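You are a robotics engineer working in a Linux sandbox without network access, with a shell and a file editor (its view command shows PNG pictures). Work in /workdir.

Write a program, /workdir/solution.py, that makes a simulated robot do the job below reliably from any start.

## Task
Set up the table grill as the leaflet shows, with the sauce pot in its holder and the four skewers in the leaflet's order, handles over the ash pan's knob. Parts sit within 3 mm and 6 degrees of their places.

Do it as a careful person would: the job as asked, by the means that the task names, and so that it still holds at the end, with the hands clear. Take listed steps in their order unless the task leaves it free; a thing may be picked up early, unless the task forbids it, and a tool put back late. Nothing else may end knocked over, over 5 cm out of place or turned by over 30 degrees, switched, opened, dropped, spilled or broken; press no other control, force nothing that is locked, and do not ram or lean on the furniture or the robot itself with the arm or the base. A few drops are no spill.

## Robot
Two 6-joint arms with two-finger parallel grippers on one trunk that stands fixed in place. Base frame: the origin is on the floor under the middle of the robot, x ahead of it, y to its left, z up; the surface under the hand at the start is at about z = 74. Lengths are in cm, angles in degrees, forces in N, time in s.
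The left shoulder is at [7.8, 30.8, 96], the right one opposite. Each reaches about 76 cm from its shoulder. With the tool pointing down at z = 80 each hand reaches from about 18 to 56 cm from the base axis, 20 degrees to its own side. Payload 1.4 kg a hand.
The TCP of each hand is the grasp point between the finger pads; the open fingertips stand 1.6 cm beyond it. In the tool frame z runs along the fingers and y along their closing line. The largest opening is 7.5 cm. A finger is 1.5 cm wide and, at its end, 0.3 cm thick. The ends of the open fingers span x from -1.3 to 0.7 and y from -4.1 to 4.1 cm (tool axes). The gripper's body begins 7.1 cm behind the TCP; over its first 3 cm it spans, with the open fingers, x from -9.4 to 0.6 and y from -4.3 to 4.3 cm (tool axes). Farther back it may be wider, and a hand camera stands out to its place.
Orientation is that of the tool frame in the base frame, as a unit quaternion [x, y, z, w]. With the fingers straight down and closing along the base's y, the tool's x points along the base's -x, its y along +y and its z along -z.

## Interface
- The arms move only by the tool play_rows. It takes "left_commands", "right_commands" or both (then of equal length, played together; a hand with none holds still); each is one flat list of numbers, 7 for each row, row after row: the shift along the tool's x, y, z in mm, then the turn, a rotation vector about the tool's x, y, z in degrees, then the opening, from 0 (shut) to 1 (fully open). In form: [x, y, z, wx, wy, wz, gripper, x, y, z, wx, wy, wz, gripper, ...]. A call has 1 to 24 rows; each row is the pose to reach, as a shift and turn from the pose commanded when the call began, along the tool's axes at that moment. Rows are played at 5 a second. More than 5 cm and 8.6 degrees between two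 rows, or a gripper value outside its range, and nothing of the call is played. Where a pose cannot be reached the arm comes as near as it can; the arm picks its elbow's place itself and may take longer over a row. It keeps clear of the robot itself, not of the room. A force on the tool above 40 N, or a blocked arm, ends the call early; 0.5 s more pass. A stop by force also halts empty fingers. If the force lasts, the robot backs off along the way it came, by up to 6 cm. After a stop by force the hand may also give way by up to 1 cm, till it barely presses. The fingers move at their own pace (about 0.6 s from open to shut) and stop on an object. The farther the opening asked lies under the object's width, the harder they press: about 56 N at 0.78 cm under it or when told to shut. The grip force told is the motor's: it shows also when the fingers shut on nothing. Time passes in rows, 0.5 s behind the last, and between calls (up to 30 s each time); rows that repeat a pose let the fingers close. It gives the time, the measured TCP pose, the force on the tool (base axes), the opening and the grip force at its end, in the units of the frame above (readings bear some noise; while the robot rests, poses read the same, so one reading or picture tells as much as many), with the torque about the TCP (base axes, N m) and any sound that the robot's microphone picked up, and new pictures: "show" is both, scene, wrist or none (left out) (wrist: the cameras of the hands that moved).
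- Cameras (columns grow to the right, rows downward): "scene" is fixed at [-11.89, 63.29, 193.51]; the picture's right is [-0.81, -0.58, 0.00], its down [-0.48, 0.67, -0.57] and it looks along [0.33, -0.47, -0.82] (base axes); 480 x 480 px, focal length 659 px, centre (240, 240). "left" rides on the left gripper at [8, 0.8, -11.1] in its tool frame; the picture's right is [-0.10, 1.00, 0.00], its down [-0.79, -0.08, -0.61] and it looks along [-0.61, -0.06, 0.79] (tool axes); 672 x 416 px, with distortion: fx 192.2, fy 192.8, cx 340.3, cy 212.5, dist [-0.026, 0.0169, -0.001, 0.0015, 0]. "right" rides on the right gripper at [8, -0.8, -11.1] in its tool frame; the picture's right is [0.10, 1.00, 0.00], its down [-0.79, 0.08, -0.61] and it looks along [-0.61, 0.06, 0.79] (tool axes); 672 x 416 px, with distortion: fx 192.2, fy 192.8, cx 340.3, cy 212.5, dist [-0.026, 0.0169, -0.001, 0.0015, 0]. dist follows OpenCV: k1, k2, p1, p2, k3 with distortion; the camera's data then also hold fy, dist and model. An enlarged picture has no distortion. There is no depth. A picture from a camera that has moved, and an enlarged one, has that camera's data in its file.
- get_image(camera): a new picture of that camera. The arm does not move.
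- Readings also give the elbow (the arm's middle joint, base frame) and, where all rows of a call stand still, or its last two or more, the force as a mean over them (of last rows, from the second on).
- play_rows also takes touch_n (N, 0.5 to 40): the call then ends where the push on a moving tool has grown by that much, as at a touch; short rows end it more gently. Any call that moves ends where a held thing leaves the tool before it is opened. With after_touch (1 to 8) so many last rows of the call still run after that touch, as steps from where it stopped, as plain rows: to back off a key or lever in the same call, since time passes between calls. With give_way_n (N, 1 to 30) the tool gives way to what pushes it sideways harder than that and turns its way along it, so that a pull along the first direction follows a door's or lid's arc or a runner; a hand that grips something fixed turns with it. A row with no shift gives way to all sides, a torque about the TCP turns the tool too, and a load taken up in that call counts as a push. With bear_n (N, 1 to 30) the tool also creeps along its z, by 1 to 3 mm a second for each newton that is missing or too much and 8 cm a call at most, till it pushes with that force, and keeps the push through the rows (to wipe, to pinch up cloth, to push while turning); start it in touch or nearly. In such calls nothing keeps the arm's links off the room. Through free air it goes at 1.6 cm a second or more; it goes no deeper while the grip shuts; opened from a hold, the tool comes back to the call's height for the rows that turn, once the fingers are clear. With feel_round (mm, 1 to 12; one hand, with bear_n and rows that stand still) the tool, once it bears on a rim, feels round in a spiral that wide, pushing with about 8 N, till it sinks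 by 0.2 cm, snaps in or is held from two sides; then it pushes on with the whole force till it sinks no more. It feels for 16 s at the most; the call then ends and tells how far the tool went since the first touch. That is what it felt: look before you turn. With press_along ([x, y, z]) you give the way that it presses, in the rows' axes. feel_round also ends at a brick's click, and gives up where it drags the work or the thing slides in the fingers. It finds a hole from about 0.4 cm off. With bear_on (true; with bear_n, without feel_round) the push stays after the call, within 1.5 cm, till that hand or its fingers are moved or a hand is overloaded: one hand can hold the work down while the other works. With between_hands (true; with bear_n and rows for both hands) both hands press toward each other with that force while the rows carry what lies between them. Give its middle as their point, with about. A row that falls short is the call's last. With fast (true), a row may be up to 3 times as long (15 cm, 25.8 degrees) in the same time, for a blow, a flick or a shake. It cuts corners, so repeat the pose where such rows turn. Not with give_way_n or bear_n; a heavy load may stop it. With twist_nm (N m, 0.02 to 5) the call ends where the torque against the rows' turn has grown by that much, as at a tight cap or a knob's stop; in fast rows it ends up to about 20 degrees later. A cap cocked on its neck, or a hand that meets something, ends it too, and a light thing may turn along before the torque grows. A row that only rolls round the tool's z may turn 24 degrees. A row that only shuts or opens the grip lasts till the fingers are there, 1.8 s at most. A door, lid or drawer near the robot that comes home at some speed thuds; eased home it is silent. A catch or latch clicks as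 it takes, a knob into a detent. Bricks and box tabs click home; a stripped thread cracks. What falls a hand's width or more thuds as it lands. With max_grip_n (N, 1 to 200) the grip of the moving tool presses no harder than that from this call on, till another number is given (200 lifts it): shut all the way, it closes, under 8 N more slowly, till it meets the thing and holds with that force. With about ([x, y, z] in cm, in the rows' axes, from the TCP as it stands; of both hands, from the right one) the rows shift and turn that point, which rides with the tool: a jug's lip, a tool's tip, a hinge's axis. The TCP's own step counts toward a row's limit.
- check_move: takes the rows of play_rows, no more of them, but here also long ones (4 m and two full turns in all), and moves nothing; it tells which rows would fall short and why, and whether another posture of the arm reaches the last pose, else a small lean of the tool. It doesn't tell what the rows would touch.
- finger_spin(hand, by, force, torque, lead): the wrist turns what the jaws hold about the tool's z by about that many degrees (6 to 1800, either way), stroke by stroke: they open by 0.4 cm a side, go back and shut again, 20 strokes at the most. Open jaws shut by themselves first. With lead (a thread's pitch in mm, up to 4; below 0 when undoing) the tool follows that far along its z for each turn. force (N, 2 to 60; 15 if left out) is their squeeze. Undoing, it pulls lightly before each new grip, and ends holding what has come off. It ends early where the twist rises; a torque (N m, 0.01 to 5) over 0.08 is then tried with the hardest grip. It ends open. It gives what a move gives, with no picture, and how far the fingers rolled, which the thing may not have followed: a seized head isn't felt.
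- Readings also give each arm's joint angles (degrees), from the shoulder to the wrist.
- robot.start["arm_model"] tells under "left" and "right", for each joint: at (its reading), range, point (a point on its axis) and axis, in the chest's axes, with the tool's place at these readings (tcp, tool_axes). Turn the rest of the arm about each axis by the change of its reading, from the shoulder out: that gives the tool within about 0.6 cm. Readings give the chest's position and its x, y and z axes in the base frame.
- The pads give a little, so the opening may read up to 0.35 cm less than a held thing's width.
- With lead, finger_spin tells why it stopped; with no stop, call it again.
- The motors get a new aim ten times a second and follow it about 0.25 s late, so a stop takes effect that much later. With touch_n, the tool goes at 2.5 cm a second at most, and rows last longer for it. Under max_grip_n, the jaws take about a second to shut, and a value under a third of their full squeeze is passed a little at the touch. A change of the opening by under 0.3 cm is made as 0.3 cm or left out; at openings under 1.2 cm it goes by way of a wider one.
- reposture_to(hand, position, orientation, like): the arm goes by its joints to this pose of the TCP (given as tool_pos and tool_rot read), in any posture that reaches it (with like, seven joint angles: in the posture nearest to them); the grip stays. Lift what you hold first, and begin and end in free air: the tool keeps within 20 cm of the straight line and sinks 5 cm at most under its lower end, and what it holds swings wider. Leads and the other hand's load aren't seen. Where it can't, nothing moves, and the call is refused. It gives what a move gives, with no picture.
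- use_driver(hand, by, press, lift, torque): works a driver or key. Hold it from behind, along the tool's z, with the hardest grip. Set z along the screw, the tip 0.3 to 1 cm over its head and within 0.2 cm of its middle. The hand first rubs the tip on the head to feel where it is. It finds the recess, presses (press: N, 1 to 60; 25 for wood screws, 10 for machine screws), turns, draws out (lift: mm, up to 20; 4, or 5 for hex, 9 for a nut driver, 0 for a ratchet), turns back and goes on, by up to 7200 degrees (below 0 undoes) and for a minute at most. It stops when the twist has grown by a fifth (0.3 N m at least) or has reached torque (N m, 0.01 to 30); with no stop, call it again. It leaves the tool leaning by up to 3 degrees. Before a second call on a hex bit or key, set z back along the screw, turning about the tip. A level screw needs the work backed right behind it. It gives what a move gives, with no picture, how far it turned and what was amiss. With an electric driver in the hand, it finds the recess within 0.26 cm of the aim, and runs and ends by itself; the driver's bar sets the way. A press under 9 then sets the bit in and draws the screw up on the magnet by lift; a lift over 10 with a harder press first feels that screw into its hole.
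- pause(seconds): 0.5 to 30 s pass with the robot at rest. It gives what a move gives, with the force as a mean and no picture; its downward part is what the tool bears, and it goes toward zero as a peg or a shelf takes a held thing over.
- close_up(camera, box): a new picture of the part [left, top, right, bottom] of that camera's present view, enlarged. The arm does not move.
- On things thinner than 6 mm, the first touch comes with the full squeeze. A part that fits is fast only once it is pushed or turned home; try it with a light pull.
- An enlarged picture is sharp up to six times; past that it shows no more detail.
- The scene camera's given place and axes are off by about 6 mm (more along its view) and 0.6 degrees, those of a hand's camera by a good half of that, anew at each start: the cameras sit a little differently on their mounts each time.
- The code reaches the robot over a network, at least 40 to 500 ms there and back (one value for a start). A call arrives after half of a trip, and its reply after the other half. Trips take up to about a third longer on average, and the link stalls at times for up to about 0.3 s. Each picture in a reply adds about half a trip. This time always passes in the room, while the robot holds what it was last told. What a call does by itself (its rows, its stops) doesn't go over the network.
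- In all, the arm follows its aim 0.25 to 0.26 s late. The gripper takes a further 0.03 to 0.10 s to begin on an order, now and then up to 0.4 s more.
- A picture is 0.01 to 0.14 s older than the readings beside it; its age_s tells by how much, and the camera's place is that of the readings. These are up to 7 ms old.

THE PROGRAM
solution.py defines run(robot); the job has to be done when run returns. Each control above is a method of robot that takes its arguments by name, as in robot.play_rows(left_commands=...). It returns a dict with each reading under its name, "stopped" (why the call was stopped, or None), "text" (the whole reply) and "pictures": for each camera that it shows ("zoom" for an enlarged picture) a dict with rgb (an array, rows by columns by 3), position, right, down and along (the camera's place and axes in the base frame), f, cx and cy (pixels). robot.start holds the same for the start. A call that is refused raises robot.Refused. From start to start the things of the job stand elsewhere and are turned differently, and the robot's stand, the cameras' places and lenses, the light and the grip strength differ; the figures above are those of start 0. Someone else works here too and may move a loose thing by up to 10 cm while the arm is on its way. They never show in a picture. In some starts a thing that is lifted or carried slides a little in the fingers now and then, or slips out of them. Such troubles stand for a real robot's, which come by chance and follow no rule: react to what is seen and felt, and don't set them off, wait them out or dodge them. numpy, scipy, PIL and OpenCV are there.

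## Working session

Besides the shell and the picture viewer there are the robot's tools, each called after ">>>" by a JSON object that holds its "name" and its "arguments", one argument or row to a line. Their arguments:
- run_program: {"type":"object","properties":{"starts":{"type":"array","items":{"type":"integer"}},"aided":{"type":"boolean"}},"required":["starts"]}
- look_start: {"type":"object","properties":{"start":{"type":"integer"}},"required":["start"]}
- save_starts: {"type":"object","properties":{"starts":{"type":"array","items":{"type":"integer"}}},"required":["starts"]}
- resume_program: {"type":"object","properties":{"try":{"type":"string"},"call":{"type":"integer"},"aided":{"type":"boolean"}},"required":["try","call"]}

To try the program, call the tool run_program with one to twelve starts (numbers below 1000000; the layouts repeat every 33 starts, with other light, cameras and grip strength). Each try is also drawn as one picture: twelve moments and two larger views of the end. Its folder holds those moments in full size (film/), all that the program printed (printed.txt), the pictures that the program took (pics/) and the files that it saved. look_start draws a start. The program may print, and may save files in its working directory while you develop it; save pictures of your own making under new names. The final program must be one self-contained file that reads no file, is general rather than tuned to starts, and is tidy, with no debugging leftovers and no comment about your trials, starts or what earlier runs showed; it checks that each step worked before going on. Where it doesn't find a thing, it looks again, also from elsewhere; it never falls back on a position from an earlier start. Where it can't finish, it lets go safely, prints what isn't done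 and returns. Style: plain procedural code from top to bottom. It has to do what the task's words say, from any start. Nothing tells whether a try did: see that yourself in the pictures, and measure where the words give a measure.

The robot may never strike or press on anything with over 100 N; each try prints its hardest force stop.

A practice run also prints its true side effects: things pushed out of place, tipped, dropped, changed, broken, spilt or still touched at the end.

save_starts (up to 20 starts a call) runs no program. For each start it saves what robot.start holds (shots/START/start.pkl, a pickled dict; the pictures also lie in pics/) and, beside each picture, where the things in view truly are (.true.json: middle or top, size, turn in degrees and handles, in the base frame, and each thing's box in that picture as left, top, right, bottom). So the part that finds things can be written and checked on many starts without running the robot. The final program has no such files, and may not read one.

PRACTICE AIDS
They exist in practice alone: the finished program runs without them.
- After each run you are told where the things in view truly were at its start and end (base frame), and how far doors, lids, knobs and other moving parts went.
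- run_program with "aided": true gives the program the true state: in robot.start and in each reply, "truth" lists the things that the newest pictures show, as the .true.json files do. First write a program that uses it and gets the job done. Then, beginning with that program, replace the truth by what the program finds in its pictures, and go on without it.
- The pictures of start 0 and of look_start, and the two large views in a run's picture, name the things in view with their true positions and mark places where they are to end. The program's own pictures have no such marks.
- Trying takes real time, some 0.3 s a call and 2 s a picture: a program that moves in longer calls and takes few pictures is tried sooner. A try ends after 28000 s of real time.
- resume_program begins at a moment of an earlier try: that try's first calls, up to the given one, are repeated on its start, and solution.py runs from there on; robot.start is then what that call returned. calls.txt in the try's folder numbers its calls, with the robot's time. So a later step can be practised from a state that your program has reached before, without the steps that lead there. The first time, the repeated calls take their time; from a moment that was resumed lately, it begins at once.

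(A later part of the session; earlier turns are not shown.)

```bash
cd /workdir; cat src/d_fit.py src/e_arm.py
```

```text
# ---------------------------------------------------------------- fitting shapes to the edges in pictures

def given_pose(shot):
    u, _, v = np.linalg.svd(np.c_[shot["right"], shot["down"], shot["along"]])
    return pose(u @ v, shot["position"])


def prepare(shot, mount):
    """A picture without distortion, with its lens, its camera's pose on the tool and a pyramid for edge search."""
    rgb, f, cx, cy = shot["rgb"], shot["f"], shot["cx"] - 0.5, shot["cy"] - 0.5
    if "dist" in shot:
        lens, f = np.array([[f, 0, cx], [0, shot["fy"], cy], [0, 0, 1]]), 1.1 * f
        ideal = np.array([[f, 0, cx], [0, f, cy], [0, 0, 1]])
        grid = cv2.initUndistortRectifyMap(lens, np.array(shot["dist"]), None, ideal, rgb.shape[1::-1], cv2.CV_32FC1)
        rgb = cv2.remap(rgb, *grid, cv2.INTER_LINEAR, borderMode=cv2.BORDER_REPLICATE)
    tone = rgb.astype(np.float32)
    return {"rgb": rgb, "f": f, "centre": np.array([cx, cy]), "mount": mount, "size": np.array(rgb.shape[1::-1]),
            "tones": [cv2.GaussianBlur(tone, (0, 0), s) for s in (0.8, 1.6, 3.2)]}


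def project(picture, seen):
    """Pixels of points given in the camera's axes."""
    return picture["f"] * seen[..., :2] / np.maximum(seen[..., 2:], 0.5) + picture["centre"]


def in_frame(picture, seen, border=3):
    pixels = project(picture, seen)
    return (seen[..., 2] > 1.5) & np.all((pixels > border) & (pixels < picture["size"] - 1 - border), -1)


def sample(image, pixels):
    grid = pixels.reshape(-1, pixels.shape[-2], 2).astype(np.float32)
    parts = [cv2.remap(image, grid[i:i + 30000], None, cv2.INTER_LINEAR, borderMode=cv2.BORDER_REPLICATE)
             for i in range(0, len(grid), 30000)]
    return np.concatenate(parts).reshape(pixels.shape[:-1] + image.shape[2:])


def hidden(eye, points, blockers, slack=0.08):
    """Which points are hidden from the eye by one of the (shape, pose) pairs."""
    result = np.zeros(len(points), bool)
    rays = points - eye
    lengths = np.linalg.norm(rays, axis=1)
    for shape, T in blockers:
        middle = carry(T, shape["middle"]) - eye
        reach = np.clip(rays @ middle / lengths ** 2, 0, 1)
        near = np.flatnonzero(~result & (np.linalg.norm(rays * reach[:, None] - middle, axis=1) < shape["radius"]))
        if len(near):
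            planes = shape["planes"].astype(np.float32)
            start = planes[:, :3] @ carry(inv(T), eye).astype(np.float32) + planes[:, 3] + 0.01
            rate = (rays[near] @ T[:3, :3]).astype(np.float32) @ planes[:, :3].T
            rate[np.abs(rate) < 1e-6] = 1e-6
            t = -start / rate
            enter = np.maximum.reduceat(np.where(rate < 0, t, 0), shape["starts"], 1)
            leave = np.minimum.reduceat(np.where(rate > 0, t, 1), shape["starts"], 1)
            result[near] = np.any(enter < np.minimum(leave, 1 - slack / lengths[near, None]), 1)
    return result


def edges_in_view(picture, camera, shape, T, blockers):
    """Indices of the shape's edge points that the picture should show."""
    eye = carry(inv(T), camera[:3, 3])
    rays = unit(eye - shape["points"])
    a, b = np.sum(rays * shape["n1"], 1), np.sum(rays * shape["n2"], 1)
    shown = (a * b < 0) | (shape["sharp"] & (a > 0) & (b > 0))
    shown &= np.abs(np.sum(rays * shape["runs"], 1)) < 0.985
    index = np.flatnonzero(shown & in_frame(picture, carry(inv(camera) @ T, shape["points"])))
    return index[~hidden(camera[:3, 3], carry(T, shape["points"][index]), [(shape, T)] + list(blockers))]


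def edge_lines(picture, V, shape, index):
    """Pixel, direction and length in the picture of each edge point; V is the shape's pose in the camera."""
    seen = carry(V, shape["points"][index])
    pixels = project(picture, seen)
    runs = (project(picture, seen + 0.01 * shape["runs"][index] @ V[:3, :3].T) - pixels) * 100
    return seen, pixels, unit(runs), np.linalg.norm(runs, axis=1) * shape["lengths"][index]


def edge_strength(image, pixels, runs, offsets, stride):
    """The step in colour across each pixel's run at these offsets, and the brightness there."""
    across = runs[:, ::-1] * [1, -1]
    steps = np.r_[offsets[0] - stride, offsets, offsets[-1] + stride]
    line = pixels[:, None] + across[:, None] * steps[:, None]
    a, b, c = (sample(image, line + runs[:, None] * k * stride) for k in (-1.5, 0, 1.5))
    mean = (a + b + c) / 3
    strength = np.linalg.norm(mean[:, 2:] - mean[:, :-2], axis=2)
    strength = np.maximum(strength - 0.7 * np.linalg.norm(c - a, axis=2)[:, 1:-1], 0)
    return strength, mean[:, 1:-1].mean(2) + 25


def find_edges(picture, pixels, runs, spread):
    """For each pixel the offset across its run to the likeliest edge, and how much that edge counts."""
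    level = 0 if spread < 3.5 else 1 if spread < 9 else 2
    stride = 2.0 ** level
    offsets = np.arange(-np.ceil(2.5 * spread / stride) - 1, np.ceil(2.5 * spread / stride) + 2) * stride
    g, light = edge_strength(picture["tones"][level], pixels, runs, offsets, stride)
    before, here, after = g[:, :-2], g[:, 1:-1], g[:, 2:]
    exact = offsets[1:-1] + stride * np.clip(0.5 * (after - before) / np.maximum(2 * here - before - after, 1e-6), -1, 1)
    worth = (here >= before) * (here > after) * here ** 2 / (here ** 2 + (0.1 * light[:, 1:-1]) ** 2)
    worth *= np.exp(-0.5 * (exact / spread) ** 2)
    best = worth.argmax(1)
    rows = np.arange(len(best))
    return exact[rows, best], worth[rows, best]


def fit(poses, ties, sightings, spreads):
    """Move the named poses so that the shapes' edges meet the pictures' edges.

    ties: (a, b, pose of b in a, its six uncertainties); a is None for the base frame.
    sightings: (picture, name of the tool that took it, name of a thing, its shape, (shape, name) pairs that may hide it).
    spreads: how far to search in each round, in cm at the thing.
    Returns the poses, and for each thing the share of its edges that are matched and their length in pixels.
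    """
    poses, names = dict(poses), list(poses)
    slot = {name: slice(6 * i, 6 * i + 6) for i, name in enumerate(names)}
    shown = {}
    for turn, spread in enumerate(spreads):
        H, g = np.eye(6 * len(names)) * 1e-6, np.zeros(6 * len(names))
        matched = {}
        for a, b, T, sigma in ties:
            now = poses[b] if a is None else inv(poses[a]) @ poses[b]
            J = np.zeros((6, len(g)))
            J[:, slot[b]] = np.eye(6)
            if a is not None:
                back = inv(now)
                J[:3, slot[a]] = -np.c_[back[:3, :3], np.radians(np.cross(back[:3, 3], back[:3, :3].T).T)]
                J[3:, slot[a]] = -np.c_[np.zeros((3, 3)), back[:3, :3]]
            J /= np.array(sigma)[:, None]
            H += J.T @ J
            g += J.T @ (to_six(inv(now) @ T) / sigma)
        for k, (picture, eye, name, shape, cover) in enumerate(sightings):
            camera = poses[eye] @ picture["mount"]
            if turn % 4 == 0:
                shown[k] = edges_in_view(picture, camera, shape, poses[name], [(s, poses[n]) for s, n in cover])
            if len(shown[k]) < 5:
                continue
            V = inv(camera) @ poses[name]
            seen, pixels, runs, lengths = edge_lines(picture, V, shape, shown[k])
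            scale = picture["f"] / np.maximum(seen[:, 2], 2.0)
            reach = float(np.clip(spread * np.median(scale), 1.0, 24.0))
            offset, worth = find_edges(picture, pixels, runs, reach)
            across = runs[:, ::-1] * [1, -1]
            pull = np.c_[across, -np.sum(across * seen[:, :2], 1) / np.maximum(seen[:, 2], 2.0)] * scale[:, None]
            own, back = pull @ V[:3, :3], -pull @ picture["mount"][:3, :3].T
            J = np.c_[own, np.radians(np.cross(shape["points"][shown[k]], own)),
                      back, np.radians(np.cross(carry(picture["mount"], seen), back))]
            weight = worth * lengths / scale / 4 / ((0.3 + 0.25 * reach) ** 2 + (0.06 * scale) ** 2)
            both = np.r_[slot[name], slot[eye]]
            H[np.ix_(both, both)] += J.T @ (J * weight[:, None])
            g[both] += J.T @ (weight * offset)
            matched[name] = matched.get(name, 0) + np.array([worth @ lengths, lengths.sum()])
        step = np.linalg.solve(H, g)
        for name in names:
            poses[name] = poses[name] @ from_six(step[slot[name]])
    return poses, {name: (m[0] / m[1], m[1]) for name, m in matched.items()}


def edge_maps(picture, level):
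    """For eight directions of an edge, how much of such an edge lies at or near each pixel."""
    if ("maps", level) not in picture:
        tone, stride = picture["tones"][level], 2 ** level
        gx, gy = (cv2.Sobel(tone, cv2.CV_32F, a, b)[::stride, ::stride] * stride / 4 for a, b in ((1, 0), (0, 1)))
        light = tone[::stride, ::stride].mean(2) + 25
        maps = []
        for angle in np.arange(8) * np.pi / 8:
            c, s = np.float32(np.cos(angle)), np.float32(np.sin(angle))
            g = np.maximum(np.linalg.norm(gy * c - gx * s, axis=2) - np.linalg.norm(gx * c + gy * s, axis=2), 0) / light
            g = g ** 2 / (g ** 2 + 0.15 ** 2)
            maps.append(g - 0.5 * cv2.GaussianBlur(g, (0, 0), 4))
        picture["maps", level] = np.pad(maps, ((0, 0), (1, 1), (1, 1)))
    return picture["maps", level]


def edge_scores(picture, level, seen, runs):
    """The edge maps' values under points in the camera's axes, which run in the given directions."""
    maps = edge_maps(picture, level)
    pixels = project(picture, seen)
    along = runs[..., :2] * seen[..., 2:] - seen[..., :2] * runs[..., 2:]
    bins = np.rint(np.arctan2(along[..., 1], along[..., 0]) * 8 / np.pi).astype(int) % 8
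    cells = np.clip(np.rint(pixels / 2 ** level + 1), 0, np.array(maps.shape[:0:-1]) - 1).astype(int)
    return maps[bins, cells[..., 1], cells[..., 0]]


# Mean and spread of brightness, red over green and green over blue (logarithms), against the table's wood.
COLOURS = {"red": (-0.9, 0.65, -0.05, 0.55, 0.22, 0.12), "steel": (0.0, -0.19, -0.21, 0.45, 0.07, 0.08),
           "brown": (-0.85, 0.14, -0.08, 0.4, 0.07, 0.07), "black": (-1.0, -0.06, -0.13, 0.35, 0.07, 0.08),
           "blue": (-1.0, -0.5, -0.6, 0.4, 0.25, 0.17), "handle": (-0.38, 0.32, 0.06, 0.3, 0.08, 0.08),
           "yellow": (-0.05, 0.05, 0.7, 0.4, 0.12, 0.28), "cream": (0.25, -0.13, -0.12, 0.3, 0.07, 0.08),
           "green": (-0.8, -0.48, 0.38, 0.55, 0.18, 0.22), "paper": (0.05, -0.09, -0.16, 0.3, 0.06, 0.06),
           "wood": (-0.15, 0.0, 0.0, 0.35, 0.045, 0.055)}


def tints(rgb):
    return np.log(rgb + 8) @ np.array([[1 / 3, 1, 0], [1 / 3, -1, 1], [1 / 3, 0, -1]], np.float32)


def likeness(tint, colour):
    model = np.array(COLOURS[colour], np.float32)
    return np.exp(-0.5 * np.sum(((tint - model[:3]) / model[3:]) ** 2, -1))


def colour_maps(picture, wood):
    """For each colour, how surely each pixel has it, at half the picture's size and with a blank border."""
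    if "colours" not in picture:
        tint = tints(picture["tones"][0][::2, ::2]) - wood
        like = np.array([likeness(tint, colour) for colour in COLOURS])
        sure = like / (like + like[-1] + 0.03)
        sure[-1] = like[-1] / (like[-1] + 0.1)
        picture["colours"] = np.pad(sure, ((0, 0), (1, 1), (1, 1)))
    return picture["colours"]


def colour_scores(picture, maps, seen, colours):
    cells = np.clip(project(picture, seen) / 2 + 1.5, 0, np.array(maps.shape[:0:-1]) - 1).astype(int)
    return maps[colours, cells[..., 1], cells[..., 0]]
# ---------------------------------------------------------------- the arm's kinematics

LOW = np.array([-90.0, -60, 27, -88, 2, -118])
HIGH = np.array([110.0, 118, 175, 88, 178, 118])
DOWN = spin(1, 180)


def arm_frames(hand, q):
    """The frames of the six joints and of the tool, for joint angles q."""
    s = SIDE[hand]
    steps = [shift(6, 30 * s, 96) @ spin(2, -s * q[0]), shift(2, 0, 0) @ spin(1, q[1]), shift(0, 0, 26.4) @ spin(1, q[2] - 90),
             shift(24.5, 0, 6) @ spin(1, q[3] - 90), shift(0, 0, -7.4) @ spin(0, s * (q[4] - 90)), spin(2, s * q[5]),
             shift(-4.4, 0, -16.63) @ DOWN]
    frames = [steps[0]]
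    for step in steps[1:]:
        frames.append(frames[-1] @ step)
    return frames


def joints_for(hand, T):
    """Joint angles for one or many tool poses; the elbow comes out straight where the arm is too short."""
    s, fore = SIDE[hand], np.hypot(24.5, 6)
    R = T[..., :3, :3] @ DOWN[:3, :3]
    wrist = T[..., :3, 3] + R @ [4.4, 0, 16.63] - [6, 30 * s, 96]
    heading = np.arctan2(wrist[..., 1], wrist[..., 0])
    c, n = np.cos(heading)[..., None], np.sin(heading)[..., None]
    ahead, aside = c * R[..., 0, :] + n * R[..., 1, :], c * R[..., 1, :] - n * R[..., 0, :]
    pitch = np.arctan2(ahead[..., 2], R[..., 2, 2])
    x, z = np.hypot(wrist[..., 0], wrist[..., 1]) - 2 + 7.4 * np.sin(pitch), wrist[..., 2] + 7.4 * np.cos(pitch)
    bend = (x * x + z * z - 26.4 ** 2 - fore ** 2) / (2 * 26.4 * fore)
    bend = np.arccos(np.clip(bend, -1, 0.997))
    shoulder = np.arctan2(x, z) - np.arctan2(fore * np.sin(bend), 26.4 + fore * np.cos(bend))
    elbow = bend + np.arctan2(6, 24.5)
    return np.degrees(np.stack([-s * heading, shoulder, elbow, pitch - shoulder - elbow + np.pi,
                                np.pi / 2 + s * np.arcsin(np.clip(-aside[..., 2], -1, 1)),
                                s * np.arctan2(aside[..., 0], aside[..., 1])], -1))


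def joint_room(q):
    """Degrees left to the nearest joint limit; those of an elbow that is nearly straight count less."""
    return np.minimum((q - LOW) * [1, 1, 0.55, 1, 1, 1], HIGH - q).min(-1)


def tool_at(hand, q):
    return arm_frames(hand, q)[-1]


def aimed(hand, p, tilt=0.0, roll=0.0):
    """The tool at p, leaning away from its shoulder by tilt and rolled about its fingers."""
    heading = np.degrees(np.arctan2(p[1] - 30 * SIDE[hand], p[0] - 6))
    return shift(*p) @ spin(2, heading) @ spin(1, -tilt) @ spin(2, roll) @ DOWN


# The tool truly lies off its readings. job.error[hand] holds what explains that: six joint offsets, a turn of the tool
# and a shift of the base; job.doubt[hand] is their covariance.

ERROR_AT_FIRST = np.array([1.0] * 6 + [2.5] * 3 + [0.3] * 3)
ERROR_PER_MOVE = np.array([0.15] * 6 + [0.15] * 3 + [0.12] * 3)


def read_joints(reply, hand):
    return np.delete(np.array(reply[hand + "_joint angles"], float), 2)


def read_pose(reply, hand):
    return tool_at(hand, read_joints(reply, hand))


def corrected(hand, error, q):
    return shift(*error[9:]) @ tool_at(hand, q + error[:6]) @ from_six([0, 0, 0, *error[6:9]])


def tool_pose(job, hand):
    return corrected(hand, job.error[hand], read_joints(job.reply, hand))


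def joints_to(job, hand, T):
    """The joint readings at which the tool truly has these poses."""
    error = job.error[hand]
    return joints_for(hand, shift(*-error[9:]) @ T @ inv(from_six([0, 0, 0, *error[6:9]]))) - error[:6]


def learn_error(job, view):
    hand, q = view["hand"], view["joints"]
    moved = np.abs(q - job.last_seen_at.get(hand, q)).max()
    P = job.doubt[hand] + np.diag(ERROR_PER_MOVE ** 2) * (0.3 + min(moved / 20, 3))
    for _ in range(2):
        now = corrected(hand, job.error[hand], q)
        J = np.array([to_six(inv(now) @ corrected(hand, job.error[hand] + 0.01 * d, q)) / 0.01 for d in np.eye(12)]).T
        gain = P @ J.T @ np.linalg.inv(J @ P @ J.T + np.eye(6) * 0.02 ** 2)
        job.error[hand] = job.error[hand] + gain @ to_six(inv(now) @ view["tool"])
    job.doubt[hand], job.last_seen_at[hand] = P - gain @ J @ P, q
```

```bash
cd /workdir; cat src/f_see.py
```

```text
# ---------------------------------------------------------------- what is known of the things, and how views improve it
#
# job.on[name] is what carries a thing: None for the table, another thing or a hand; job.place[name] is its pose on that.
# A view holds the pictures that a hand took from one pose, with the pose that the tool is thought to have had.

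def where(job, name):
    carrier = job.on[name]
    if carrier is None:
        return job.place[name]
    return (tool_pose(job, carrier) if carrier in SIDE else where(job, carrier)) @ job.place[name]


def put(job, name, carrier, place):
    job.on[name], job.place[name] = carrier, place


def with_load(job, name):
    """A thing and all that it carries."""
    return [name] + [n for other in job.on if job.on[other] == name for n in with_load(job, other)]


def resting(T):
    return flat(T[0, 3], T[1, 3], yaw_of(T))


def lose(job, name):
    """Note that a thing is no longer where it was thought to be; it is to be sought round that place."""
    put(job, name, None, resting(where(job, name)))
    job.lost.update(with_load(job, name))
    job.unsure.add(name)


def blockers_of(job, view, leave=()):
    return [(view["cover"], view["tool"])] + [(SHAPES[n], where(job, n)) for n in job.place if n not in leave and n not in job.lost]


def slack_of(job, name, doubt=1.0):
    """How far a thing may lie from where it is thought to be: along, then about, its own axes or those of its hand."""
    if job.on[name] in SIDE:
        return np.array([0.15, 0.03, 0.15, 0.3, 1.0, 0.3]) * max(doubt, 0.5)
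    if name == "ash pan" and job.on[name]:
        return np.array([0.1, 0.4 if name in job.unsure else 0.05, 0.01, 0.02, 0.02, 0.5])
    if name in job.unsure and (job.on[name] or name in FOODS):
        return np.array([0.4, 0.4, 0.3, 2, 2, 2])
    if job.on[name] == "grill":
        return np.array([0.02, 0.02, 0.02, 0.1, 0.1, 0.1])
    doubt = 1.0 if name in job.unsure else doubt
    if name in FOODS:
        return np.array((0.3, 0.5, 0.05, 0.3, 0.2, 2) if job.on[name] else (0.5, 0.5, 0.2, 2, 2, 3)) * doubt
    if name in RAILS:
        return np.array([0.15, 0.15, 0.03, 0.3, 0.05, 0.7]) * doubt
    return np.array([0.5, 0.5, 0.02, 0.05, 0.05, 0.05 if name == "pot" else 2]) * doubt


def match(job, views, names, spreads, start=None, slack=None):
    """Fit the views' tools and the named things to the pictures; start and slack give other first guesses and ties."""
    poses = {name: where(job, name) for name in job.place}
    poses.update({k: view["tool"] for k, view in enumerate(views)})
    hands = {view["hand"]: k for k, view in enumerate(views)}
    poses.update({name: poses[hands[hand]] @ job.place[name] for name, hand in job.on.items() if hand in hands})
    ties = [(None, k, view["guess"], view["slack"]) for k, view in enumerate(views)]
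    for name, carrier in job.on.items():
        sigma = (slack or {}).get(name, slack_of(job, name))
        if carrier in hands:
            ties.append((name, hands[carrier], inv(job.place[name]), sigma))
        else:
            ties.append((None, name, poses[name], sigma) if carrier in SIDE else (carrier, name, job.place[name], sigma))
    sightings = [(picture, k, name, SHAPES[name], [(view["cover"], k)] + [(SHAPES[n], n) for n in job.place if n != name and n not in job.lost])
                 for k, view in enumerate(views) for picture in view["pictures"] for name in names]
    return fit({**poses, **(start or {})}, ties, sightings, spreads)


def adopt(job, views, poses, names):
    hands = {view["hand"]: k for k, view in enumerate(views)}
    for k, view in enumerate(views):
        view["tool"] = poses[k]
    for name in names:
        carrier = hands.get(job.on[name], job.on[name])
        if carrier not in SIDE:
            job.place[name] = poses[name] if carrier is None else inv(poses[carrier]) @ poses[name]


def specks_of(name, count, halo=0):
    """Points spread through the coloured parts of a thing, others on the wood around it, and their colours' numbers."""
    rng, shape = np.random.default_rng(0), SHAPES[name]
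    handles = [("handle", rod(x, 3.3, 0.79, -14.5, -7.53, 1)) for x in SLOTS * 6] if name == "skewer rest" and halo else []
    parts = [(list(COLOURS).index(colour), solid.reshape(-1, 3)) for colour, solid in shape["parts"] + handles if colour in COLOURS]
    parts = parts or [(list(COLOURS).index("brown"), solid.reshape(-1, 3)) for _, solid in shape["parts"]]
    areas = np.array([np.prod(np.sort(np.ptp(corners, axis=0))[1:]) for _, corners in parts])
    chosen = [parts[k] for k in np.searchsorted(np.cumsum(areas), (np.arange(count) + 0.5) / count * areas.sum())]
    points = [rng.dirichlet(np.full(len(corners), 1.5 / len(corners))) @ corners for _, corners in chosen]
    for angle in np.arange(halo) * 2 * np.pi / max(halo, 1):
        way = np.array([np.cos(angle), np.sin(angle), 0])
        points.append(shape["middle"] * [1, 1, 0] + way / np.abs(way / (np.ptp(shape["corners"], axis=0) / 2 + 3)).max())
    return np.array(points), np.array([colour for colour, _ in chosen] + [len(COLOURS) - 1] * halo)


def colour_share(job, views, name, T):
    """How much of the thing's visible surface has the right colour, for the worst of its main colours."""
    if name in RAILS:
        return 0.5
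    points, colours = specks_of(name, 150)
    points, total, count = carry(T, points), np.zeros(len(COLOURS)), np.full(len(COLOURS), 2.0)
    for view in views:
        camera = view["tool"] @ view["pictures"][0]["mount"]
        clear = ~hidden(camera[:3, 3], points, blockers_of(job, view, [name]))
        seen = carry(inv(camera), points)
        for picture in view["pictures"]:
            shown = clear & in_frame(picture, seen)
            scores = colour_scores(picture, colour_maps(picture, job.wood[view["hand"]]), seen[shown], colours[shown])
            total += np.bincount(colours[shown], scores, len(COLOURS))
            count += np.bincount(colours[shown], None, len(COLOURS))
    return (total / count)[np.bincount(colours, None, len(COLOURS)) > 36].min()


def in_camera(camera, poses, points, directions=False):
    V = (inv(camera) @ poses).astype(np.float32)
    return points.astype(np.float32) @ V[:, :3, :3].transpose(0, 2, 1) + (0 if directions else V[:, None, :3, 3])


def flats(xs, ys, yaws, z=TABLE):
    """All poses with these places and turns."""
    x, y, yaw = (a.ravel() for a in np.meshgrid(xs, ys, np.radians(yaws), indexing="ij"))
    T = np.tile(shift(0, 0, z), (len(x), 1, 1))
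    T[:, 0, 0], T[:, 0, 1], T[:, 1, 0], T[:, 1, 1], T[:, 0, 3], T[:, 1, 3] = np.cos(yaw), -np.sin(yaw), np.sin(yaw), np.cos(yaw), x, y
    return T


def best_apart(poses, scores, count, distance, angle):
    """The numbers of the best poses, leaving out those that are close to a better one."""
    chosen, scores = [], scores.copy()
    for _ in range(min(count, len(poses))):
        chosen.append(scores.argmax())
        T = poses[chosen[-1]]
        alike = np.einsum("nij,ij->n", poses[:, :3, :3], T[:3, :3]) > 1 + 2 * np.cos(np.radians(angle))
        scores[alike & (np.linalg.norm(poses[:, :3, 3] - T[:3, 3], axis=1) < distance)] = -np.inf
    return chosen


def colour_votes(job, views, name, poses, count, halo=0):
    """For each pose of a thing, how well the pictures' colours agree where nothing known is in the way."""
    points, colours = specks_of(name, count, halo)
    votes = np.zeros(len(poses))
    for view in views:
        for picture in view["pictures"]:
            camera = view["tool"] @ picture["mount"]
            maps = colour_maps(picture, job.wood[view["hand"]])
            if ("open", name) not in picture:
                u, v = np.meshgrid(np.linspace(0, picture["size"][0], 84), np.linspace(0, picture["size"][1], 52))
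                rays = np.c_[(np.c_[u.ravel(), v.ravel()] - picture["centre"]) / picture["f"], np.ones(u.size)] @ camera[:3, :3].T
                far = (camera[2, 3] - TABLE - 5) / np.maximum(-rays[:, 2], 0.2)
                shut = hidden(camera[:3, 3], camera[:3, 3] + rays * far[:, None], blockers_of(job, view, with_load(job, name)))
                picture["open", name] = np.pad(cv2.resize(1 - shut.reshape(u.shape).astype(np.float32), np.array(maps.shape[:0:-1]) - 2), 1)
            maps = (maps - 0.2) * picture["open", name]
            for i in range(0, len(poses), 20000):
                votes[i:i + 20000] += colour_scores(picture, maps, in_camera(camera, poses[i:i + 20000], points), colours).mean(1)
    return votes


def edge_votes(job, views, name, poses, level):
    """For poses of a thing that lie close together, how well its edges meet those of the pictures."""
    shape, votes = SHAPES[name], np.zeros(len(poses))
    for view in views:
        camera = view["tool"] @ view["pictures"][0]["mount"]
        blockers = blockers_of(job, view, [name])
        shown = [edges_in_view(picture, camera, shape, poses[len(poses) // 2], blockers) for picture in view["pictures"]]
        stride = 1 + sum(map(len, shown)) // 150
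        for picture, index in zip(view["pictures"], shown):
            index = index[::stride]
            seen, runs = in_camera(camera, poses, shape["points"][index]), in_camera(camera, poses, shape["runs"][index], True)
            votes += (edge_scores(picture, level, seen, runs) - 0.08) @ shape["lengths"][index] * stride / shape["outline"]
    return votes


def nudged(T, reach, turn, count=7):
    """Poses round T that are shifted along the table and turned about the upright."""
    steps = np.linspace(-1, 1, count)
    return shift(*T[:3, 3]) @ flats(steps * reach, steps * reach, steps * turn, 0) @ pose(T[:3, :3])


def candidates(job, views, name, seeds, depths=(0,)):
    """The likeliest poses of a thing near the seeds; depths are shifts along the line of sight to try as well."""
    others = relief(standing(job, [name, *job.lost]))
    seeds = seeds[np.mean(under(others, in_camera(np.eye(4), seeds, specks_of(name, 16)[0])) > TABLE + 0.1, 1) < 0.15]
    votes = colour_votes(job, views, name, seeds, 16, 8)
    seeds = seeds[np.argsort(-votes)[:4000]]
    eye = (views[0]["tool"] @ views[0]["pictures"][0]["mount"])[:3, 3]
    found = []
    for seed in seeds[best_apart(seeds, colour_votes(job, views, name, seeds, 100, 40), 12, 3.0, 25)]:
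        tried = []
        for depth in depths:
            T = shift(*unit(seed[:3, 3] - eye) * depth) @ seed
            for reach, turn, level in ((2.4, 12, 2), (0.8, 4, 1)):
                poses = nudged(T, reach, turn)
                votes = 2 * edge_votes(job, views, name, poses, level) + colour_votes(job, views, name, poses, 60)
                T = poses[votes.argmax()]
            tried.append((votes.max(), T, pose(T[:3, :3], [*T[:2, 3], seed[2, 3]])))
        found.append(max(tried, key=lambda trial: trial[0]))
    votes, poses, resting = map(np.array, zip(*found))
    return [(poses[k], resting[k]) for k in best_apart(poses, votes, 3, 1.0, 8)]


def locate(job, views, name, guesses, carrier=None):
    """The guess that fits best, as its mark and the fitted poses; None if the pictures bear out none of them.

    Each guess is a pose that the pictures suggest and the nearest pose in which the thing could rest.
    """
    best, known = None, (dict(job.on), dict(job.place))
    for T, resting in guesses:
        put(job, name, carrier, resting if carrier is None else inv(where(job, carrier)) @ resting)
        start = {n: T @ inv(resting) @ where(job, n) for n in with_load(job, name)}
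        poses, shares = match(job, views, [name], (0.8, 0.8, 0.6, 0.5, 0.4, 0.3, 0.2, 0.2), start)
        share, length = shares.get(name, (0, 0))
        colour = colour_share(job, [{**view, "tool": poses[k]} for k, view in enumerate(views)], name, poses[name])
        TRACE('  locate', name, 'share %.2f colour %.2f length %d' % (share, colour, length), poses[name][:3, 3], '%.0f' % yaw_of(poses[name]))
        mark = share + 0.5 * colour + 0.15 * np.log(share * length / SHAPES[name]["outline"] / 10 + 1e-6)
        if share > 0.5 and colour > 0.25 and length > 100 and (best is None or mark > best[0]):
            best = mark, poses
    job.on, job.place = known
    return best


def steadied(views, doubt=1.0):
    return [{**view, "guess": view["tool"], "slack": np.repeat([0.2, 0.5], 3) * doubt} for view in views]


def table_seeds(name, near=None):
    """Poses in which a thing may stand or lie on the table, anywhere or near a known place."""
    xs, ys = np.arange(20, 90, 1.5), np.arange(-84, 50, 1.5)
    if near is not None:
        xs, ys = xs[np.abs(xs - near[0, 3]) < 16], ys[np.abs(ys - near[1, 3]) < 16]
    if name == "leaflet":
        return flats(np.arange(54, 100, 2.0), np.arange(-70, 40, 2.0), np.arange(-135, -44, 9))
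    yaws = [0] if name == "pot" else np.arange(0, 180 if name in ("grate", "rail stand") else 360, 15)
    return flats(xs, ys, yaws, TABLE + (1.4 if name in FOODS else 0))


def anchor(job, views):
    """Correct the hands' first views by the grill; it tells how each camera stands to the table and to the other one."""
    found = []
    for view in views:
        guesses = candidates(job, [view], "grill", table_seeds("grill"), (-6, -3, 0, 3, 6))
        guesses += [(T @ spin(2, 180), resting @ spin(2, 180)) for T, resting in guesses[:1]]
        found.append((locate(job, [view], "grill", guesses) or (0, None), view))
    (_, best), _ = max(found, key=lambda pair: pair[0][0])
    good = []
    for (mark, poses), view in found:
        if mark > 0.8:
            same = min((best["grill"] @ spin(2, a) for a in (0, 180)), key=lambda T: gap(T, poses["grill"])[1])
            if np.all(np.array(gap(same, poses["grill"])) < (12, 15)):
                put(job, "grill", None, best["grill"])
                view["tool"] = same @ inv(poses["grill"]) @ poses[0]
                good.append(view)
    return good


def improve(job, views, spreads=(0.5, 0.4, 0.3, 0.2)):
    names = [name for name in job.place if name not in job.lost]
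    adopt(job, views, match(job, views, names, spreads)[0], names)


def seats_on(job, name, base):
    """The free poses in which the grill, the rail stand or the skewer rest can bear a part."""
    tipped = ((0, 0), (1.8, 0), (3.6, 0), (4.6, 14), (6.2, 12.5), (7.8, 10))
    seats = {("ash pan", "grill"): [shift(0, -6.5, 1.4) @ spin(0, tilt) @ shift(0, -out, 0) for out, tilt in tipped],
             ("grate", "grill"): [shift(0, 0, 4.58) @ spin(2, a) for a in (0, 180)],
             ("pot", "grill"): [shift(16, 0, 5.0) @ spin(2, a) for a in range(0, 360, 30)],
             ("rail", "grill"): [shift(0, y, 7.0) @ spin(2, a) for y in (-5, 5) for a in (0, 180)],
             ("rail", "rail stand"): [shift(0, y, 0.4) @ spin(2, a) for y in (-2.2, 2.2) for a in (0, 180)],
             ("skewer", "grill"): [shift(x, 0, 11.8) for x in SLOTS],
             ("skewer", "skewer rest"): [spin(2, a) @ shift(x, 0, 3.3) for x in SLOTS for a in (0, 180)]}
    kind, alike = ("rail", RAILS) if name in RAILS else ("skewer", FOODS) if name in FOODS else (name, ())
    taken = [job.place[n][:3, 3] for n in alike if n != name and job.on.get(n) == base]
    return [T for T in seats.get((kind, base), []) if all(np.linalg.norm(T[:3, 3] - p) > 2 for p in taken)]


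def enter(job, views, name, near=None):
    """Search the views for a thing, first in the seats that it may have, and enter it among the known things."""
    base, found = None, None
    for base in ["rail stand", "skewer rest"] + ["grill"] * (name in job.handled):
        if base in job.place and seats_on(job, name, base):
            seats = where(job, base) @ np.array(seats_on(job, name, base))
            seats = seats[::2] if name in RAILS else seats[np.argsort(-colour_votes(job, views, name, seats, 100))[:6 if name == "ash pan" else 2]]
            found = locate(job, steadied(views), name, zip(seats, seats), base)
            if found is not None:
                break
    if found is None and name not in RAILS:
        base, found = None, locate(job, steadied(views), name, candidates(job, views, name, table_seeds(name, near)))
    if found is not None:
        put(job, name, base, found[1][name] if base is None else inv(found[1][base]) @ found[1][name])
        job.lost.discard(name)
        improve(job, views)
    return found is not None


def learn_wood(job, view):
    """The table's colour as this hand's camera shows it."""
    points, found = flats(np.arange(34, 64, 1.0), np.arange(-60, 20, 1.0), [0])[:, :3, 3], []
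    for picture in view["pictures"]:
        seen = carry(inv(view["tool"] @ picture["mount"]), points)
        pixels = project(picture, seen[in_frame(picture, seen)])
        found += list(tints(sample(picture["tones"][0], pixels[None]))[0]) if len(pixels) else []
    found = np.array(found)
    middle = np.median(found, 0)
    for width in (2.0, 1.5, 1.0, 1.0):
        middle = np.median(found[np.all(np.abs(found - middle) < width * np.array([0.3, 0.05, 0.05]), 1)], 0)
    job.wood[view["hand"]] = middle
```

```bash
cd /workdir; cat src/g_plan.py
```

```text
# ---------------------------------------------------------------- the relief of the table, and grasps

CELL, CORNER, CELLS = 0.4, np.array([0.0, -104.0]), (280, 470)
PLATFORM = box(0, 16, -48, 48, TABLE, 85)


def relief(placed, margin=0.0):
    """The height of these (name, pose) pairs over each cell of the table, widened by a margin."""
    heights = np.full(CELLS, TABLE, np.float32)
    solids = [carry(T, solid.reshape(-1, 3)) for name, T in placed for solid in SHAPES[name]["bulk"]] + [PLATFORM.reshape(-1, 3)]
    for corners in sorted(solids, key=lambda corners: corners[:, 2].max()):
        outline = cv2.convexHull(np.rint((corners[:, :2] - CORNER)[:, ::-1] / CELL * 16).astype(np.int32))
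        cv2.fillConvexPoly(heights, outline, float(corners[:, 2].max()), shift=4)
    size = 2 * int(round(margin / CELL)) + 1
    return cv2.dilate(heights, cv2.getStructuringElement(cv2.MORPH_ELLIPSE, (size, size)))


def under(grid, points):
    cells = np.clip((points[..., :2] - CORNER.astype(np.float32)) / CELL + 0.5, 0, np.array(CELLS, np.float32) - 1).astype(int)
    return grid[cells[..., 0], cells[..., 1]]


def spread_out(poses, points):
    """The points as each of many poses carries them."""
    return in_camera(np.eye(4), poses, points)


def standing(job, leave=()):
    """The (name, pose) pairs of all things that no hand holds."""
    gone = [n for name in job.on if name in leave or job.on[name] in SIDE for n in with_load(job, name)]
    return [(name, where(job, name)) for name in job.place if name not in gone]


def wire(solids, step):
    """Points along the edges of solids."""
    points = []
    for low, high in solids:
        for a, b in [*zip(low, high), *zip(low, np.roll(low, 1, 0)), *zip(high, np.roll(high, 1, 0))]:
            points += list(np.linspace(a, b, int(np.linalg.norm(b - a) / step) + 2))
    points = np.array(points)
    return points[np.unique(np.rint(points / (0.6 * step)), axis=0, return_index=True)[1]]


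BODY = wire(hand_solids(7.5)[-2:-1] + CAMERA_SOLIDS + [rod(-4.4, 0, 3.2, -14, -9.3, sides=8)], 2.0)
SKIN = {name: wire(shape["bulk"], 2.0) for name, shape in SHAPES.items()}


def finger_points(opening):
    solids = np.array(finger_solids(opening))
    return np.vstack([solids[[0, 6], 0].reshape(-1, 3), solids[:, 1].reshape(-1, 3), solids[[4, 5, 10, 11]].mean(1).reshape(-1, 3)])


def pinch(point, heading, tilt, lean=0.0):
    """A tool whose fingers close across the heading and lean toward it by tilt."""
    return shift(*point) @ spin(2, heading) @ spin(0, lean) @ spin(1, -tilt) @ DOWN


def grasps_for(name):
    """Each grasp is the tool's pose on the thing, the thing's width there, the openings before and after it, and a cost."""
    tilts = (-12, 0, 12, 24, 35, 44)
    if name == "ash pan":
        grasps = [(pinch((0, -1.5, 2.5), h, t), 3.6, 5.4, abs(t) / 25) for h in (0, 180) for t in tilts[:-1]]
        grasps += [(pinch((0, -1.9, 1.9), -90, t), 2.58, 4.4, 4 + t / 25) for t in (0, 12, 24)]
    elif name == "grate":
        grasps = [(pinch((0, 0, 2.4), h, t), 0.72, 2.8, abs(t) / 25) for h in (0, 180) for t in tilts]
        grasps += [(pinch((0, 0, 2.4), h, t), 3.8, 5.6, 0.4 + abs(t) / 15) for h in (-90, 90) for t in tilts]
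    elif name in RAILS:
        grasps = [(pinch((x, 0, 5.0), h, t), 0.3, 2.2, abs(x) / 4 + abs(t) / 30) for x in (-4.8, 0, 4.8) for h in (0, 180) for t in tilts]
    elif name == "pot":
        grasps = [(pinch((0, 0, 3.4), h, t), 4.9, 6.8, t / 30) for h in range(0, 360, 30) for t in (0, 15, 30, 42)]
    elif name == "grill":
        spots = [((x, y, 7.9), h, abs(x) / 12) for x in (-6, 0, 6) for y in (-6.31, 6.31) for h in (0, 180)]
        spots += [((x, 0, 7.9), h, 1.0) for x in (-10.81, 10.81) for h in (-90, 90)]
        grasps = [(pinch(p, h, t), 0.37, 2.8, cost + t / 30) for p, h, cost in spots for t in (0, 18, 36)]
    else:
        grasps = [(pinch((0, y, 0.5), h, t, lean), 1.58, 3.1, (-9.4 - y) / 4 + abs(t) / 35 + abs(lean) / 25 + (h < 0) / 3)
                  for y in (-9.4, -12.4) for h in (-90, 90) for t in tilts for lean in (-20, 0, 20)]
    grasps = [grasp for grasp in grasps if depth_outside(SHAPES[name], carry(grasp[0], BODY)).min() > 1.2]
    slack = 1.2 if name == "ash pan" else 3.6 if name in RAILS else 2.6
    return [{"number": k, "pose": T, "width": width, "opening": opening, "release": min(width + slack, 7.5), "cost": cost}
            for k, (T, width, opening, cost) in enumerate(grasps)]


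GRASPS = {name: grasps_for(name) for name in ("grill", "ash pan", "grate", "pot", *RAILS, *FOODS)}


EXTREMES = np.array([(x, y * s, z) for x, y, z in ((0.6, 4.1, 1.6), (-1.3, 4.1, 1.6), (1, 5.4, -4.5), (-5.4, 5.4, -4.5), (-10, 6.4, -6.9), (10.3, 2, -11), (10.3, 2, -13.5))
                     for s in (-1, 1)])


def reach_cost(job, hand, tools, rise=7.0, spare=0.0):
    """The cost of holding the tool in each of these poses and a little above it; infinite out of reach or at the robot's body."""
    room = np.minimum(joint_room(joints_to(job, hand, tools)), joint_room(joints_to(job, hand, shift(0, 0, rise) @ tools)) + 2) - spare
    x, y, z = np.moveaxis(spread_out(tools, EXTREMES), 2, 0)
    body = np.minimum(np.maximum(x - 16.6, z - 85.6), np.hypot(x - 6, np.abs(y) - 30) - 7.5).min(1)
    return np.where((room > 5) & (body > 1.3), (np.maximum(15 - room, 0) / 7) ** 2 + np.maximum(3 - body, 0), np.inf)


def crowding(grids, tools, opening):
    """The cost of what stands close to the open hand in these poses; infinite where the hand would touch it."""
    fingers, body = spread_out(tools, finger_points(opening)), spread_out(tools, BODY)
    tight, wide = ((under(grids[k], fingers) > fingers[..., 2] + 0.15).any(1) | (under(grids[k + 1], body) > body[..., 2] - 0.6 - k).any(1)
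                   for k in (0, 1))
    return np.where(tight, np.inf, wide * 1.5)


def surroundings(placed):
    return [relief(placed, margin) for margin in (0.0, 0.8, 1.6)]


def grasp_costs(job, name, poses, grids=None, opening="opening"):
    """The cost of each hand's each grasp on a thing in each of these poses, among what the grids hold."""
    costs = np.zeros((2, len(GRASPS[name]), len(poses)))
    for k, grasp in enumerate(GRASPS[name]):
        held = job.on[name] in SIDE and job.grasp[job.on[name]]["number"] == k
        tools = poses @ (inv(job.place[name]) if held else grasp["pose"])
        costs[:, k] = [reach_cost(job, hand, tools, spare=3 * (opening == "release" and not held)) + grasp["cost"] / 2 for hand in SIDE]
        some = np.isfinite(costs[:, k]).any(0)
        if grids is not None and some.any():
            costs[:, k, some] += crowding(grids, tools[some], grasp[opening])
    return costs


# ---------------------------------------------------------------- where the parts belong, and how they get there

PAN_STOP, PAN_START = 3.7, 13.4


def seats_for(job, name):
    """The poses on the grill in which a part is in its place."""
    if name in FOODS:
        return [shift(SLOTS[job.order.index(name)], 0, 11.8)]
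    return seats_on(job, name, "grill")[:1 if name == "ash pan" else None]


def nearest_seat(job, name):
    """The seat that a part on the grill is closest to."""
    T = job.place[name]
    seats = [seat @ spin(2, yaw_of(inv(seat) @ T)) for seat in seats_for(job, name)] if name == "pot" else seats_for(job, name)
    return min(seats, key=lambda seat: np.dot(gap(seat, T), (1, 0.05)))


def seat_costs(job, name, grills, seat, grids=None):
    """The cost of each hand's each grasp for bringing a part to a seat, for each of these poses of the grill."""
    if name != "ash pan":
        return grasp_costs(job, name, grills @ seat, grids, "release")
    return np.maximum(*(grasp_costs(job, name, grills @ shift(0, -out, 0.3) @ seat, grids, "release") for out in (PAN_STOP, PAN_START)))


def lifting_costs(job, name, leave=()):
    """The cost of each hand's each grasp on a thing as it stands; of a held thing, only the present grasp is to be had."""
    hand = job.on[name]
    if hand not in SIDE:
        return grasp_costs(job, name, where(job, name)[None], surroundings(standing(job, [name, *leave])))[..., 0] + job.setbacks[name]
    costs = np.full(job.setbacks[name].shape, np.inf)
    costs[list(SIDE).index(hand), job.grasp[hand]["number"]] = 0
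    return costs


def seating_costs(job, name, grill):
    """The costs for each hand, grasp and seat, with the grill in this pose."""
    load = with_load(job, "grill")
    grids = surroundings([(n, grill @ inv(where(job, "grill")) @ T if n in load else T) for n, T in standing(job, [name])])
    return np.concatenate([seat_costs(job, name, grill[None], seat, grids) for seat in seats_for(job, name)], 2) + job.setbacks[name][..., None]


def cheapest(costs):
    """The least cost, and the hand, the grasp's number and any further index that go with it."""
    side, *rest = np.unravel_index(costs.argmin(), costs.shape)
    return costs.min(), list(SIDE)[side], *rest


def filled(x0, x1, y0, y1, step=2.0):
    return flats(np.linspace(x0, x1, int((x1 - x0) / step) + 2), np.linspace(y0, y1, int((y1 - y0) / step) + 2), [0], 0)[:, :3, 3]


def footprint(name):
    low, high = SHAPES[name]["corners"].min(0), SHAPES[name]["corners"].max(0)
    if name == "ash pan":
        return np.vstack([filled(-8, 8, -0.3, 12), filled(-1.3, 1.3, -3.1, 0)])
    return SKIN[name] if name == "pot" else filled(low[0], high[0], low[1], high[1])


def distances(taken):
    """For each cell the distance to the nearest cell that is taken."""
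    return np.minimum(cv2.distanceTransform((~taken).astype(np.uint8), cv2.DIST_L2, 5) * CELL, 50)


def parking(job, name, seating, way=None):
    """The best way to set a thing down elsewhere on the table, clear of the grill's way, so that it can go to its seat from there."""
    x0, x1, y0, y1 = job.table
    here, others = where(job, name), standing(job, [name])
    spots = flats(np.arange(x0, min(x1, 66), 1.5), np.arange(y0, y1, 1.5), yaw_of(here) + np.arange(0, 360, 20),
                  TABLE + (1.4 if name in FOODS else 0))
    spots = spots[np.linalg.norm(spots[:, :2, 3] - here[:2, 3], axis=1) < 45]
    taken = relief(others) > TABLE + 0.1
    points = spread_out(spots, footprint(name))
    room = under(distances(taken if way is None else taken | swept(way)), points).min(1)
    overhang = np.maximum([x0, y0] - points[..., :2], points[..., :2] - [x1, y1]).max((1, 2)).clip(0)
    extra = np.maximum(3.5 - room, 0) / 2 + overhang / 2 + np.linalg.norm(spots[:, :2, 3] - here[:2, 3], axis=1) / 25
    index = np.flatnonzero((overhang <= (3 if name in ("ash pan", "grate") else 0)) & (room > 1.2))
    index = index[np.argsort(extra[index])[:1500]]
    if not len(index):
        return np.inf, None, None, None
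    there = grasp_costs(job, name, spots[index], surroundings(others))
    later = there if way is None else grasp_costs(job, name, spots[index], surroundings(standing(job, [name, "grill"]) + built_up(name, way[-1])))
    onward = (later + seating.min(2)[..., None]).min((0, 1))
    cost, hand, grasp, spot = cheapest(lifting_costs(job, name)[..., None] + there + onward + extra[index])
    return cost, hand, GRASPS[name][grasp], spots[index[spot]]


# ---------------------------------------------------------------- where the grill has to stand, and its way there

PARTS = ("ash pan", "grate", *RAILS, "pot", *FOODS)
GRILL_LOW = np.vstack([filled(-11, 11, -6.5, 6.5), [(x, y, 0) for x in (-12.6, 12.6) for y in (-5.6, 5.6)]])
GRILL_HIGH = np.vstack([rod(16, 0, 2.8, 0, 0, sides=10)[0], [(13, 0, 0), (16, 0, 0)]])
LANE = np.vstack([filled(-8.5, 8.5, -21, -6.5), filled(-4, 4, -25, -21)])
SECOND_GRASP = 5.0


def built_up(name, grill):
    """The grill in this pose with the tall parts that it bears when the named one is due, as (name, pose) pairs."""
    tall = [(RAILS[0], shift(0, -5, 7)), (RAILS[1], shift(0, 5, 7)), ("pot", shift(16, 0, 5))]
    return [("grill", grill)] + [(part, grill @ T) for part, T in tall if PARTS.index(part) < PARTS.index(name) and name not in RAILS]


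def working_costs(job, grills):
    """How hard each part is to bring in for each of these poses of the grill: from where it is, and once it is set down anew."""
    work, middle, live = {}, flat(85, 0, 0), np.ones(len(grills), bool)
    for name in PARTS:
        if job.on[name] == "grill" or not live.any():
            continue
        grids, costs = surroundings(built_up(name, middle)), []
        free = lifting_costs(job, name, ["grill"])
        lifting = np.repeat(free[..., None], live.sum(), 2)
        if job.on[name] not in SIDE:
            beside = middle @ np.linalg.inv(grills[live]) @ where(job, name)
            near = np.linalg.norm(beside[:, :2, 3] - middle[:2, 3], axis=1) < 36
            for k in np.flatnonzero(np.isfinite(free).any(0) & near.any()):
                lifting[:, k, near] += crowding(grids, beside[near] @ GRASPS[name][k]["pose"], GRASPS[name][k]["opening"])
        again = np.inf if name in RAILS else SECOND_GRASP + 3 * (name in FOODS) + (lifting.min((0, 1)) if np.isfinite(free).any() else 0)
        for seat in seats_for(job, name)[:1 if name == "pot" else None]:
            held = middle @ (shift(0, -PAN_STOP, 0.3) if name == "ash pan" else np.eye(4)) @ seat
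            tight = np.array([crowding(grids, (held @ grasp["pose"])[None], grasp["release"]) for grasp in GRASPS[name]])
            seating = seat_costs(job, name, grills[live], seat) + tight
            anew = 1.5 * seating.min((0, 1))
            pairs = (lifting.min(1) + seating.min(1)).min(0) if name == "pot" else (lifting + seating).min((0, 1))
            costs.append((np.minimum(pairs, anew + again), anew))
        work[name] = np.full((2, len(grills)), np.inf)
        work[name][:, live] = np.reshape(costs, (-1, 2, 2, live.sum())).min(1).mean(0) if name in RAILS else np.min(costs, 0)
        live &= np.isfinite(work[name][int(job.on[name] is None)])
    return work


def grill_ways(job, loose):
    """Some cheap ways for the grill for each choice of loose things to clear away, as (cost, those things, its poses)."""
    here, (x0, x1, _, _) = where(job, "grill"), job.table
    axes = [here[k, 3] + 2.0 * np.arange(min((low - here[k, 3]) // 2, 0), max((high - here[k, 3]) // 2, 0) + 1)
            for k, low, high in ((0, 34, 60), (1, -36, 14))] + [yaw_of(here) + np.arange(0, 360, 10.0)]
    grills = flats(*axes)
    number = np.arange(len(grills)).reshape([len(axis) for axis in axes])
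    start = number[np.abs(axes[0] - here[0, 3]).argmin(), np.abs(axes[1] - here[1, 3]).argmin(), 0]
    low, high, lane = (spread_out(grills, points) for points in (GRILL_LOW, GRILL_HIGH, LANE))
    rooms, lanes = {}, {}
    for name in ["fixed"] + loose:
        heights = relief(standing(job, loose + ["grill"]) if name == "fixed" else [(name, where(job, name))])
        clear = distances(heights > TABLE + 0.1)
        room = np.minimum(under(clear, low).min(1), under(distances(heights > TABLE + 3.5), high).min(1))
        if name == "fixed":
            room = np.minimum(room, np.minimum(low[..., 0].min(1) - x0 + 2.5, x1 + 6 - low[..., 0].max(1)))
        rooms[name] = np.where(room >= min(1.6, max(room[start] - 0.3, 0.1)), room, 0)
        lanes[name] = (under(clear, lane).min(1) > 1.2) | (name == "ash pan") | (job.on["ash pan"] == "grill")
    ends = np.zeros(number.shape, bool)
    ends[np.unravel_index(start, number.shape)[0] % 2::2, np.unravel_index(start, number.shape)[1] % 2::2, ::2] = True
    ends = ends.ravel() & (rooms["fixed"] > 0) & lanes["fixed"]
    costs = working_costs(job, grills[ends])
    steps = []
    for i, j, k in itertools.product((-1, 0, 1), repeat=3):
        a = number[max(-i, 0):len(axes[0]) - max(i, 0), max(-j, 0):len(axes[1]) - max(j, 0)]
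        b = np.roll(number, (-i, -j, -k), (0, 1, 2))[max(-i, 0):len(axes[0]) - max(i, 0), max(-j, 0):len(axes[1]) - max(j, 0)]
        steps.append(np.c_[a.ravel(), b.ravel(), np.full(a.size, 0.2 * np.sqrt(i * i + j * j + k * k) + 1e-6)])
    steps = np.vstack(steps)
    a, b = steps[:, 0].astype(int), steps[:, 1].astype(int)
    ways = []
    for cleared in (c for count in range(len(loose) + 1) for c in itertools.combinations(loose, count)):
        kept = [name for name in rooms if name not in cleared]
        room, work = np.min([rooms[name] for name in kept], 0), np.full(len(grills), np.inf)
        work[ends] = sum(cost[int(name in cleared)] for name, cost in costs.items())
        tight, free = np.maximum(4 - room, 0), room[b] > 0
        graph = csr_matrix((steps[free, 2] * (1 + tight[b[free]]), (a[free], b[free])), (len(grills),) * 2)
        length, before = dijkstra(graph, indices=start, return_predecessors=True)
        cost = np.where(np.all([lanes[name] for name in kept], 0), work + length + (length > 0) * (5 + 4 * job.chores + tight), np.inf)
        cost += sum((3 if name == "pot" else 6) + 6 * job.chores for name in cleared)
        for end in set(best_apart(grills, -cost, 6, 5, 25)) & set(np.flatnonzero(np.isfinite(cost))):
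            way = [end]
            while way[-1] != start:
                way.append(before[way[-1]])
            ways.append((cost[end], cleared, grills[way[::-1]]))
    return sorted(ways, key=lambda way: way[0])


def swept(way):
    """The cells that the grill passes over on its way, with the lane that the ash pan needs at its end."""
    taken = np.zeros(CELLS, np.uint8)
    for points in [*spread_out(way, GRILL_LOW), *spread_out(way, GRILL_HIGH), carry(way[-1], LANE)]:
        cv2.fillConvexPoly(taken, cv2.convexHull(np.rint((points[:, :2] - CORNER)[:, ::-1] / CELL).astype(np.int32)), 1)
    return distances(taken > 0) < 1.2


def route(job, name):
    """The cheapest way for a part to its seat, as its cost, the hand, the grasp, and the seat or else a spot to grasp it anew."""
    seating = seating_costs(job, name, where(job, "grill"))
    cost, hand, k, seat = cheapest(lifting_costs(job, name)[..., None] + seating)
    if cost > SECOND_GRASP and name not in RAILS:
        detour, other, grasp, spot = parking(job, name, seating)
        if detour + SECOND_GRASP < cost:
            return detour + SECOND_GRASP, other, grasp, None, spot
    return cost, hand, GRASPS[name][k], seats_for(job, name)[seat], None


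def grill_plan(job):
    """The grill's way and the moves that clear it, each as (name, hand, grasp, spot); None if there is none."""
    loose = [name for name in PARTS if job.on[name] is None and name not in job.lost and np.isfinite(lifting_costs(job, name).min())]
    least, best, known = np.inf, None, job.place
    for total, cleared, way in grill_ways(job, loose)[:30]:
        job.place, moves = dict(known), []
        for name in sorted(cleared, key=lambda name: SHAPES[name]["radius"]):
            if total < least:
                grids = surroundings(built_up(name, way[-1]))
                seating = np.concatenate([seat_costs(job, name, way[-1:], seat, grids) for seat in seats_for(job, name)], 2)
                cost, hand, grasp, job.place[name] = parking(job, name, np.minimum(seating, 3 * SECOND_GRASP), way)
                moves.append((name, hand, grasp, job.place[name]))
                total += cost / 2
        job.place["grill"] = way[-1]
        if total < least and job.on["ash pan"] != "grill":
            total += min(route(job, "ash pan")[0], 60) / 2
        if total < least:
            least, best = total, (way, moves)
    job.place = known
    return best
```

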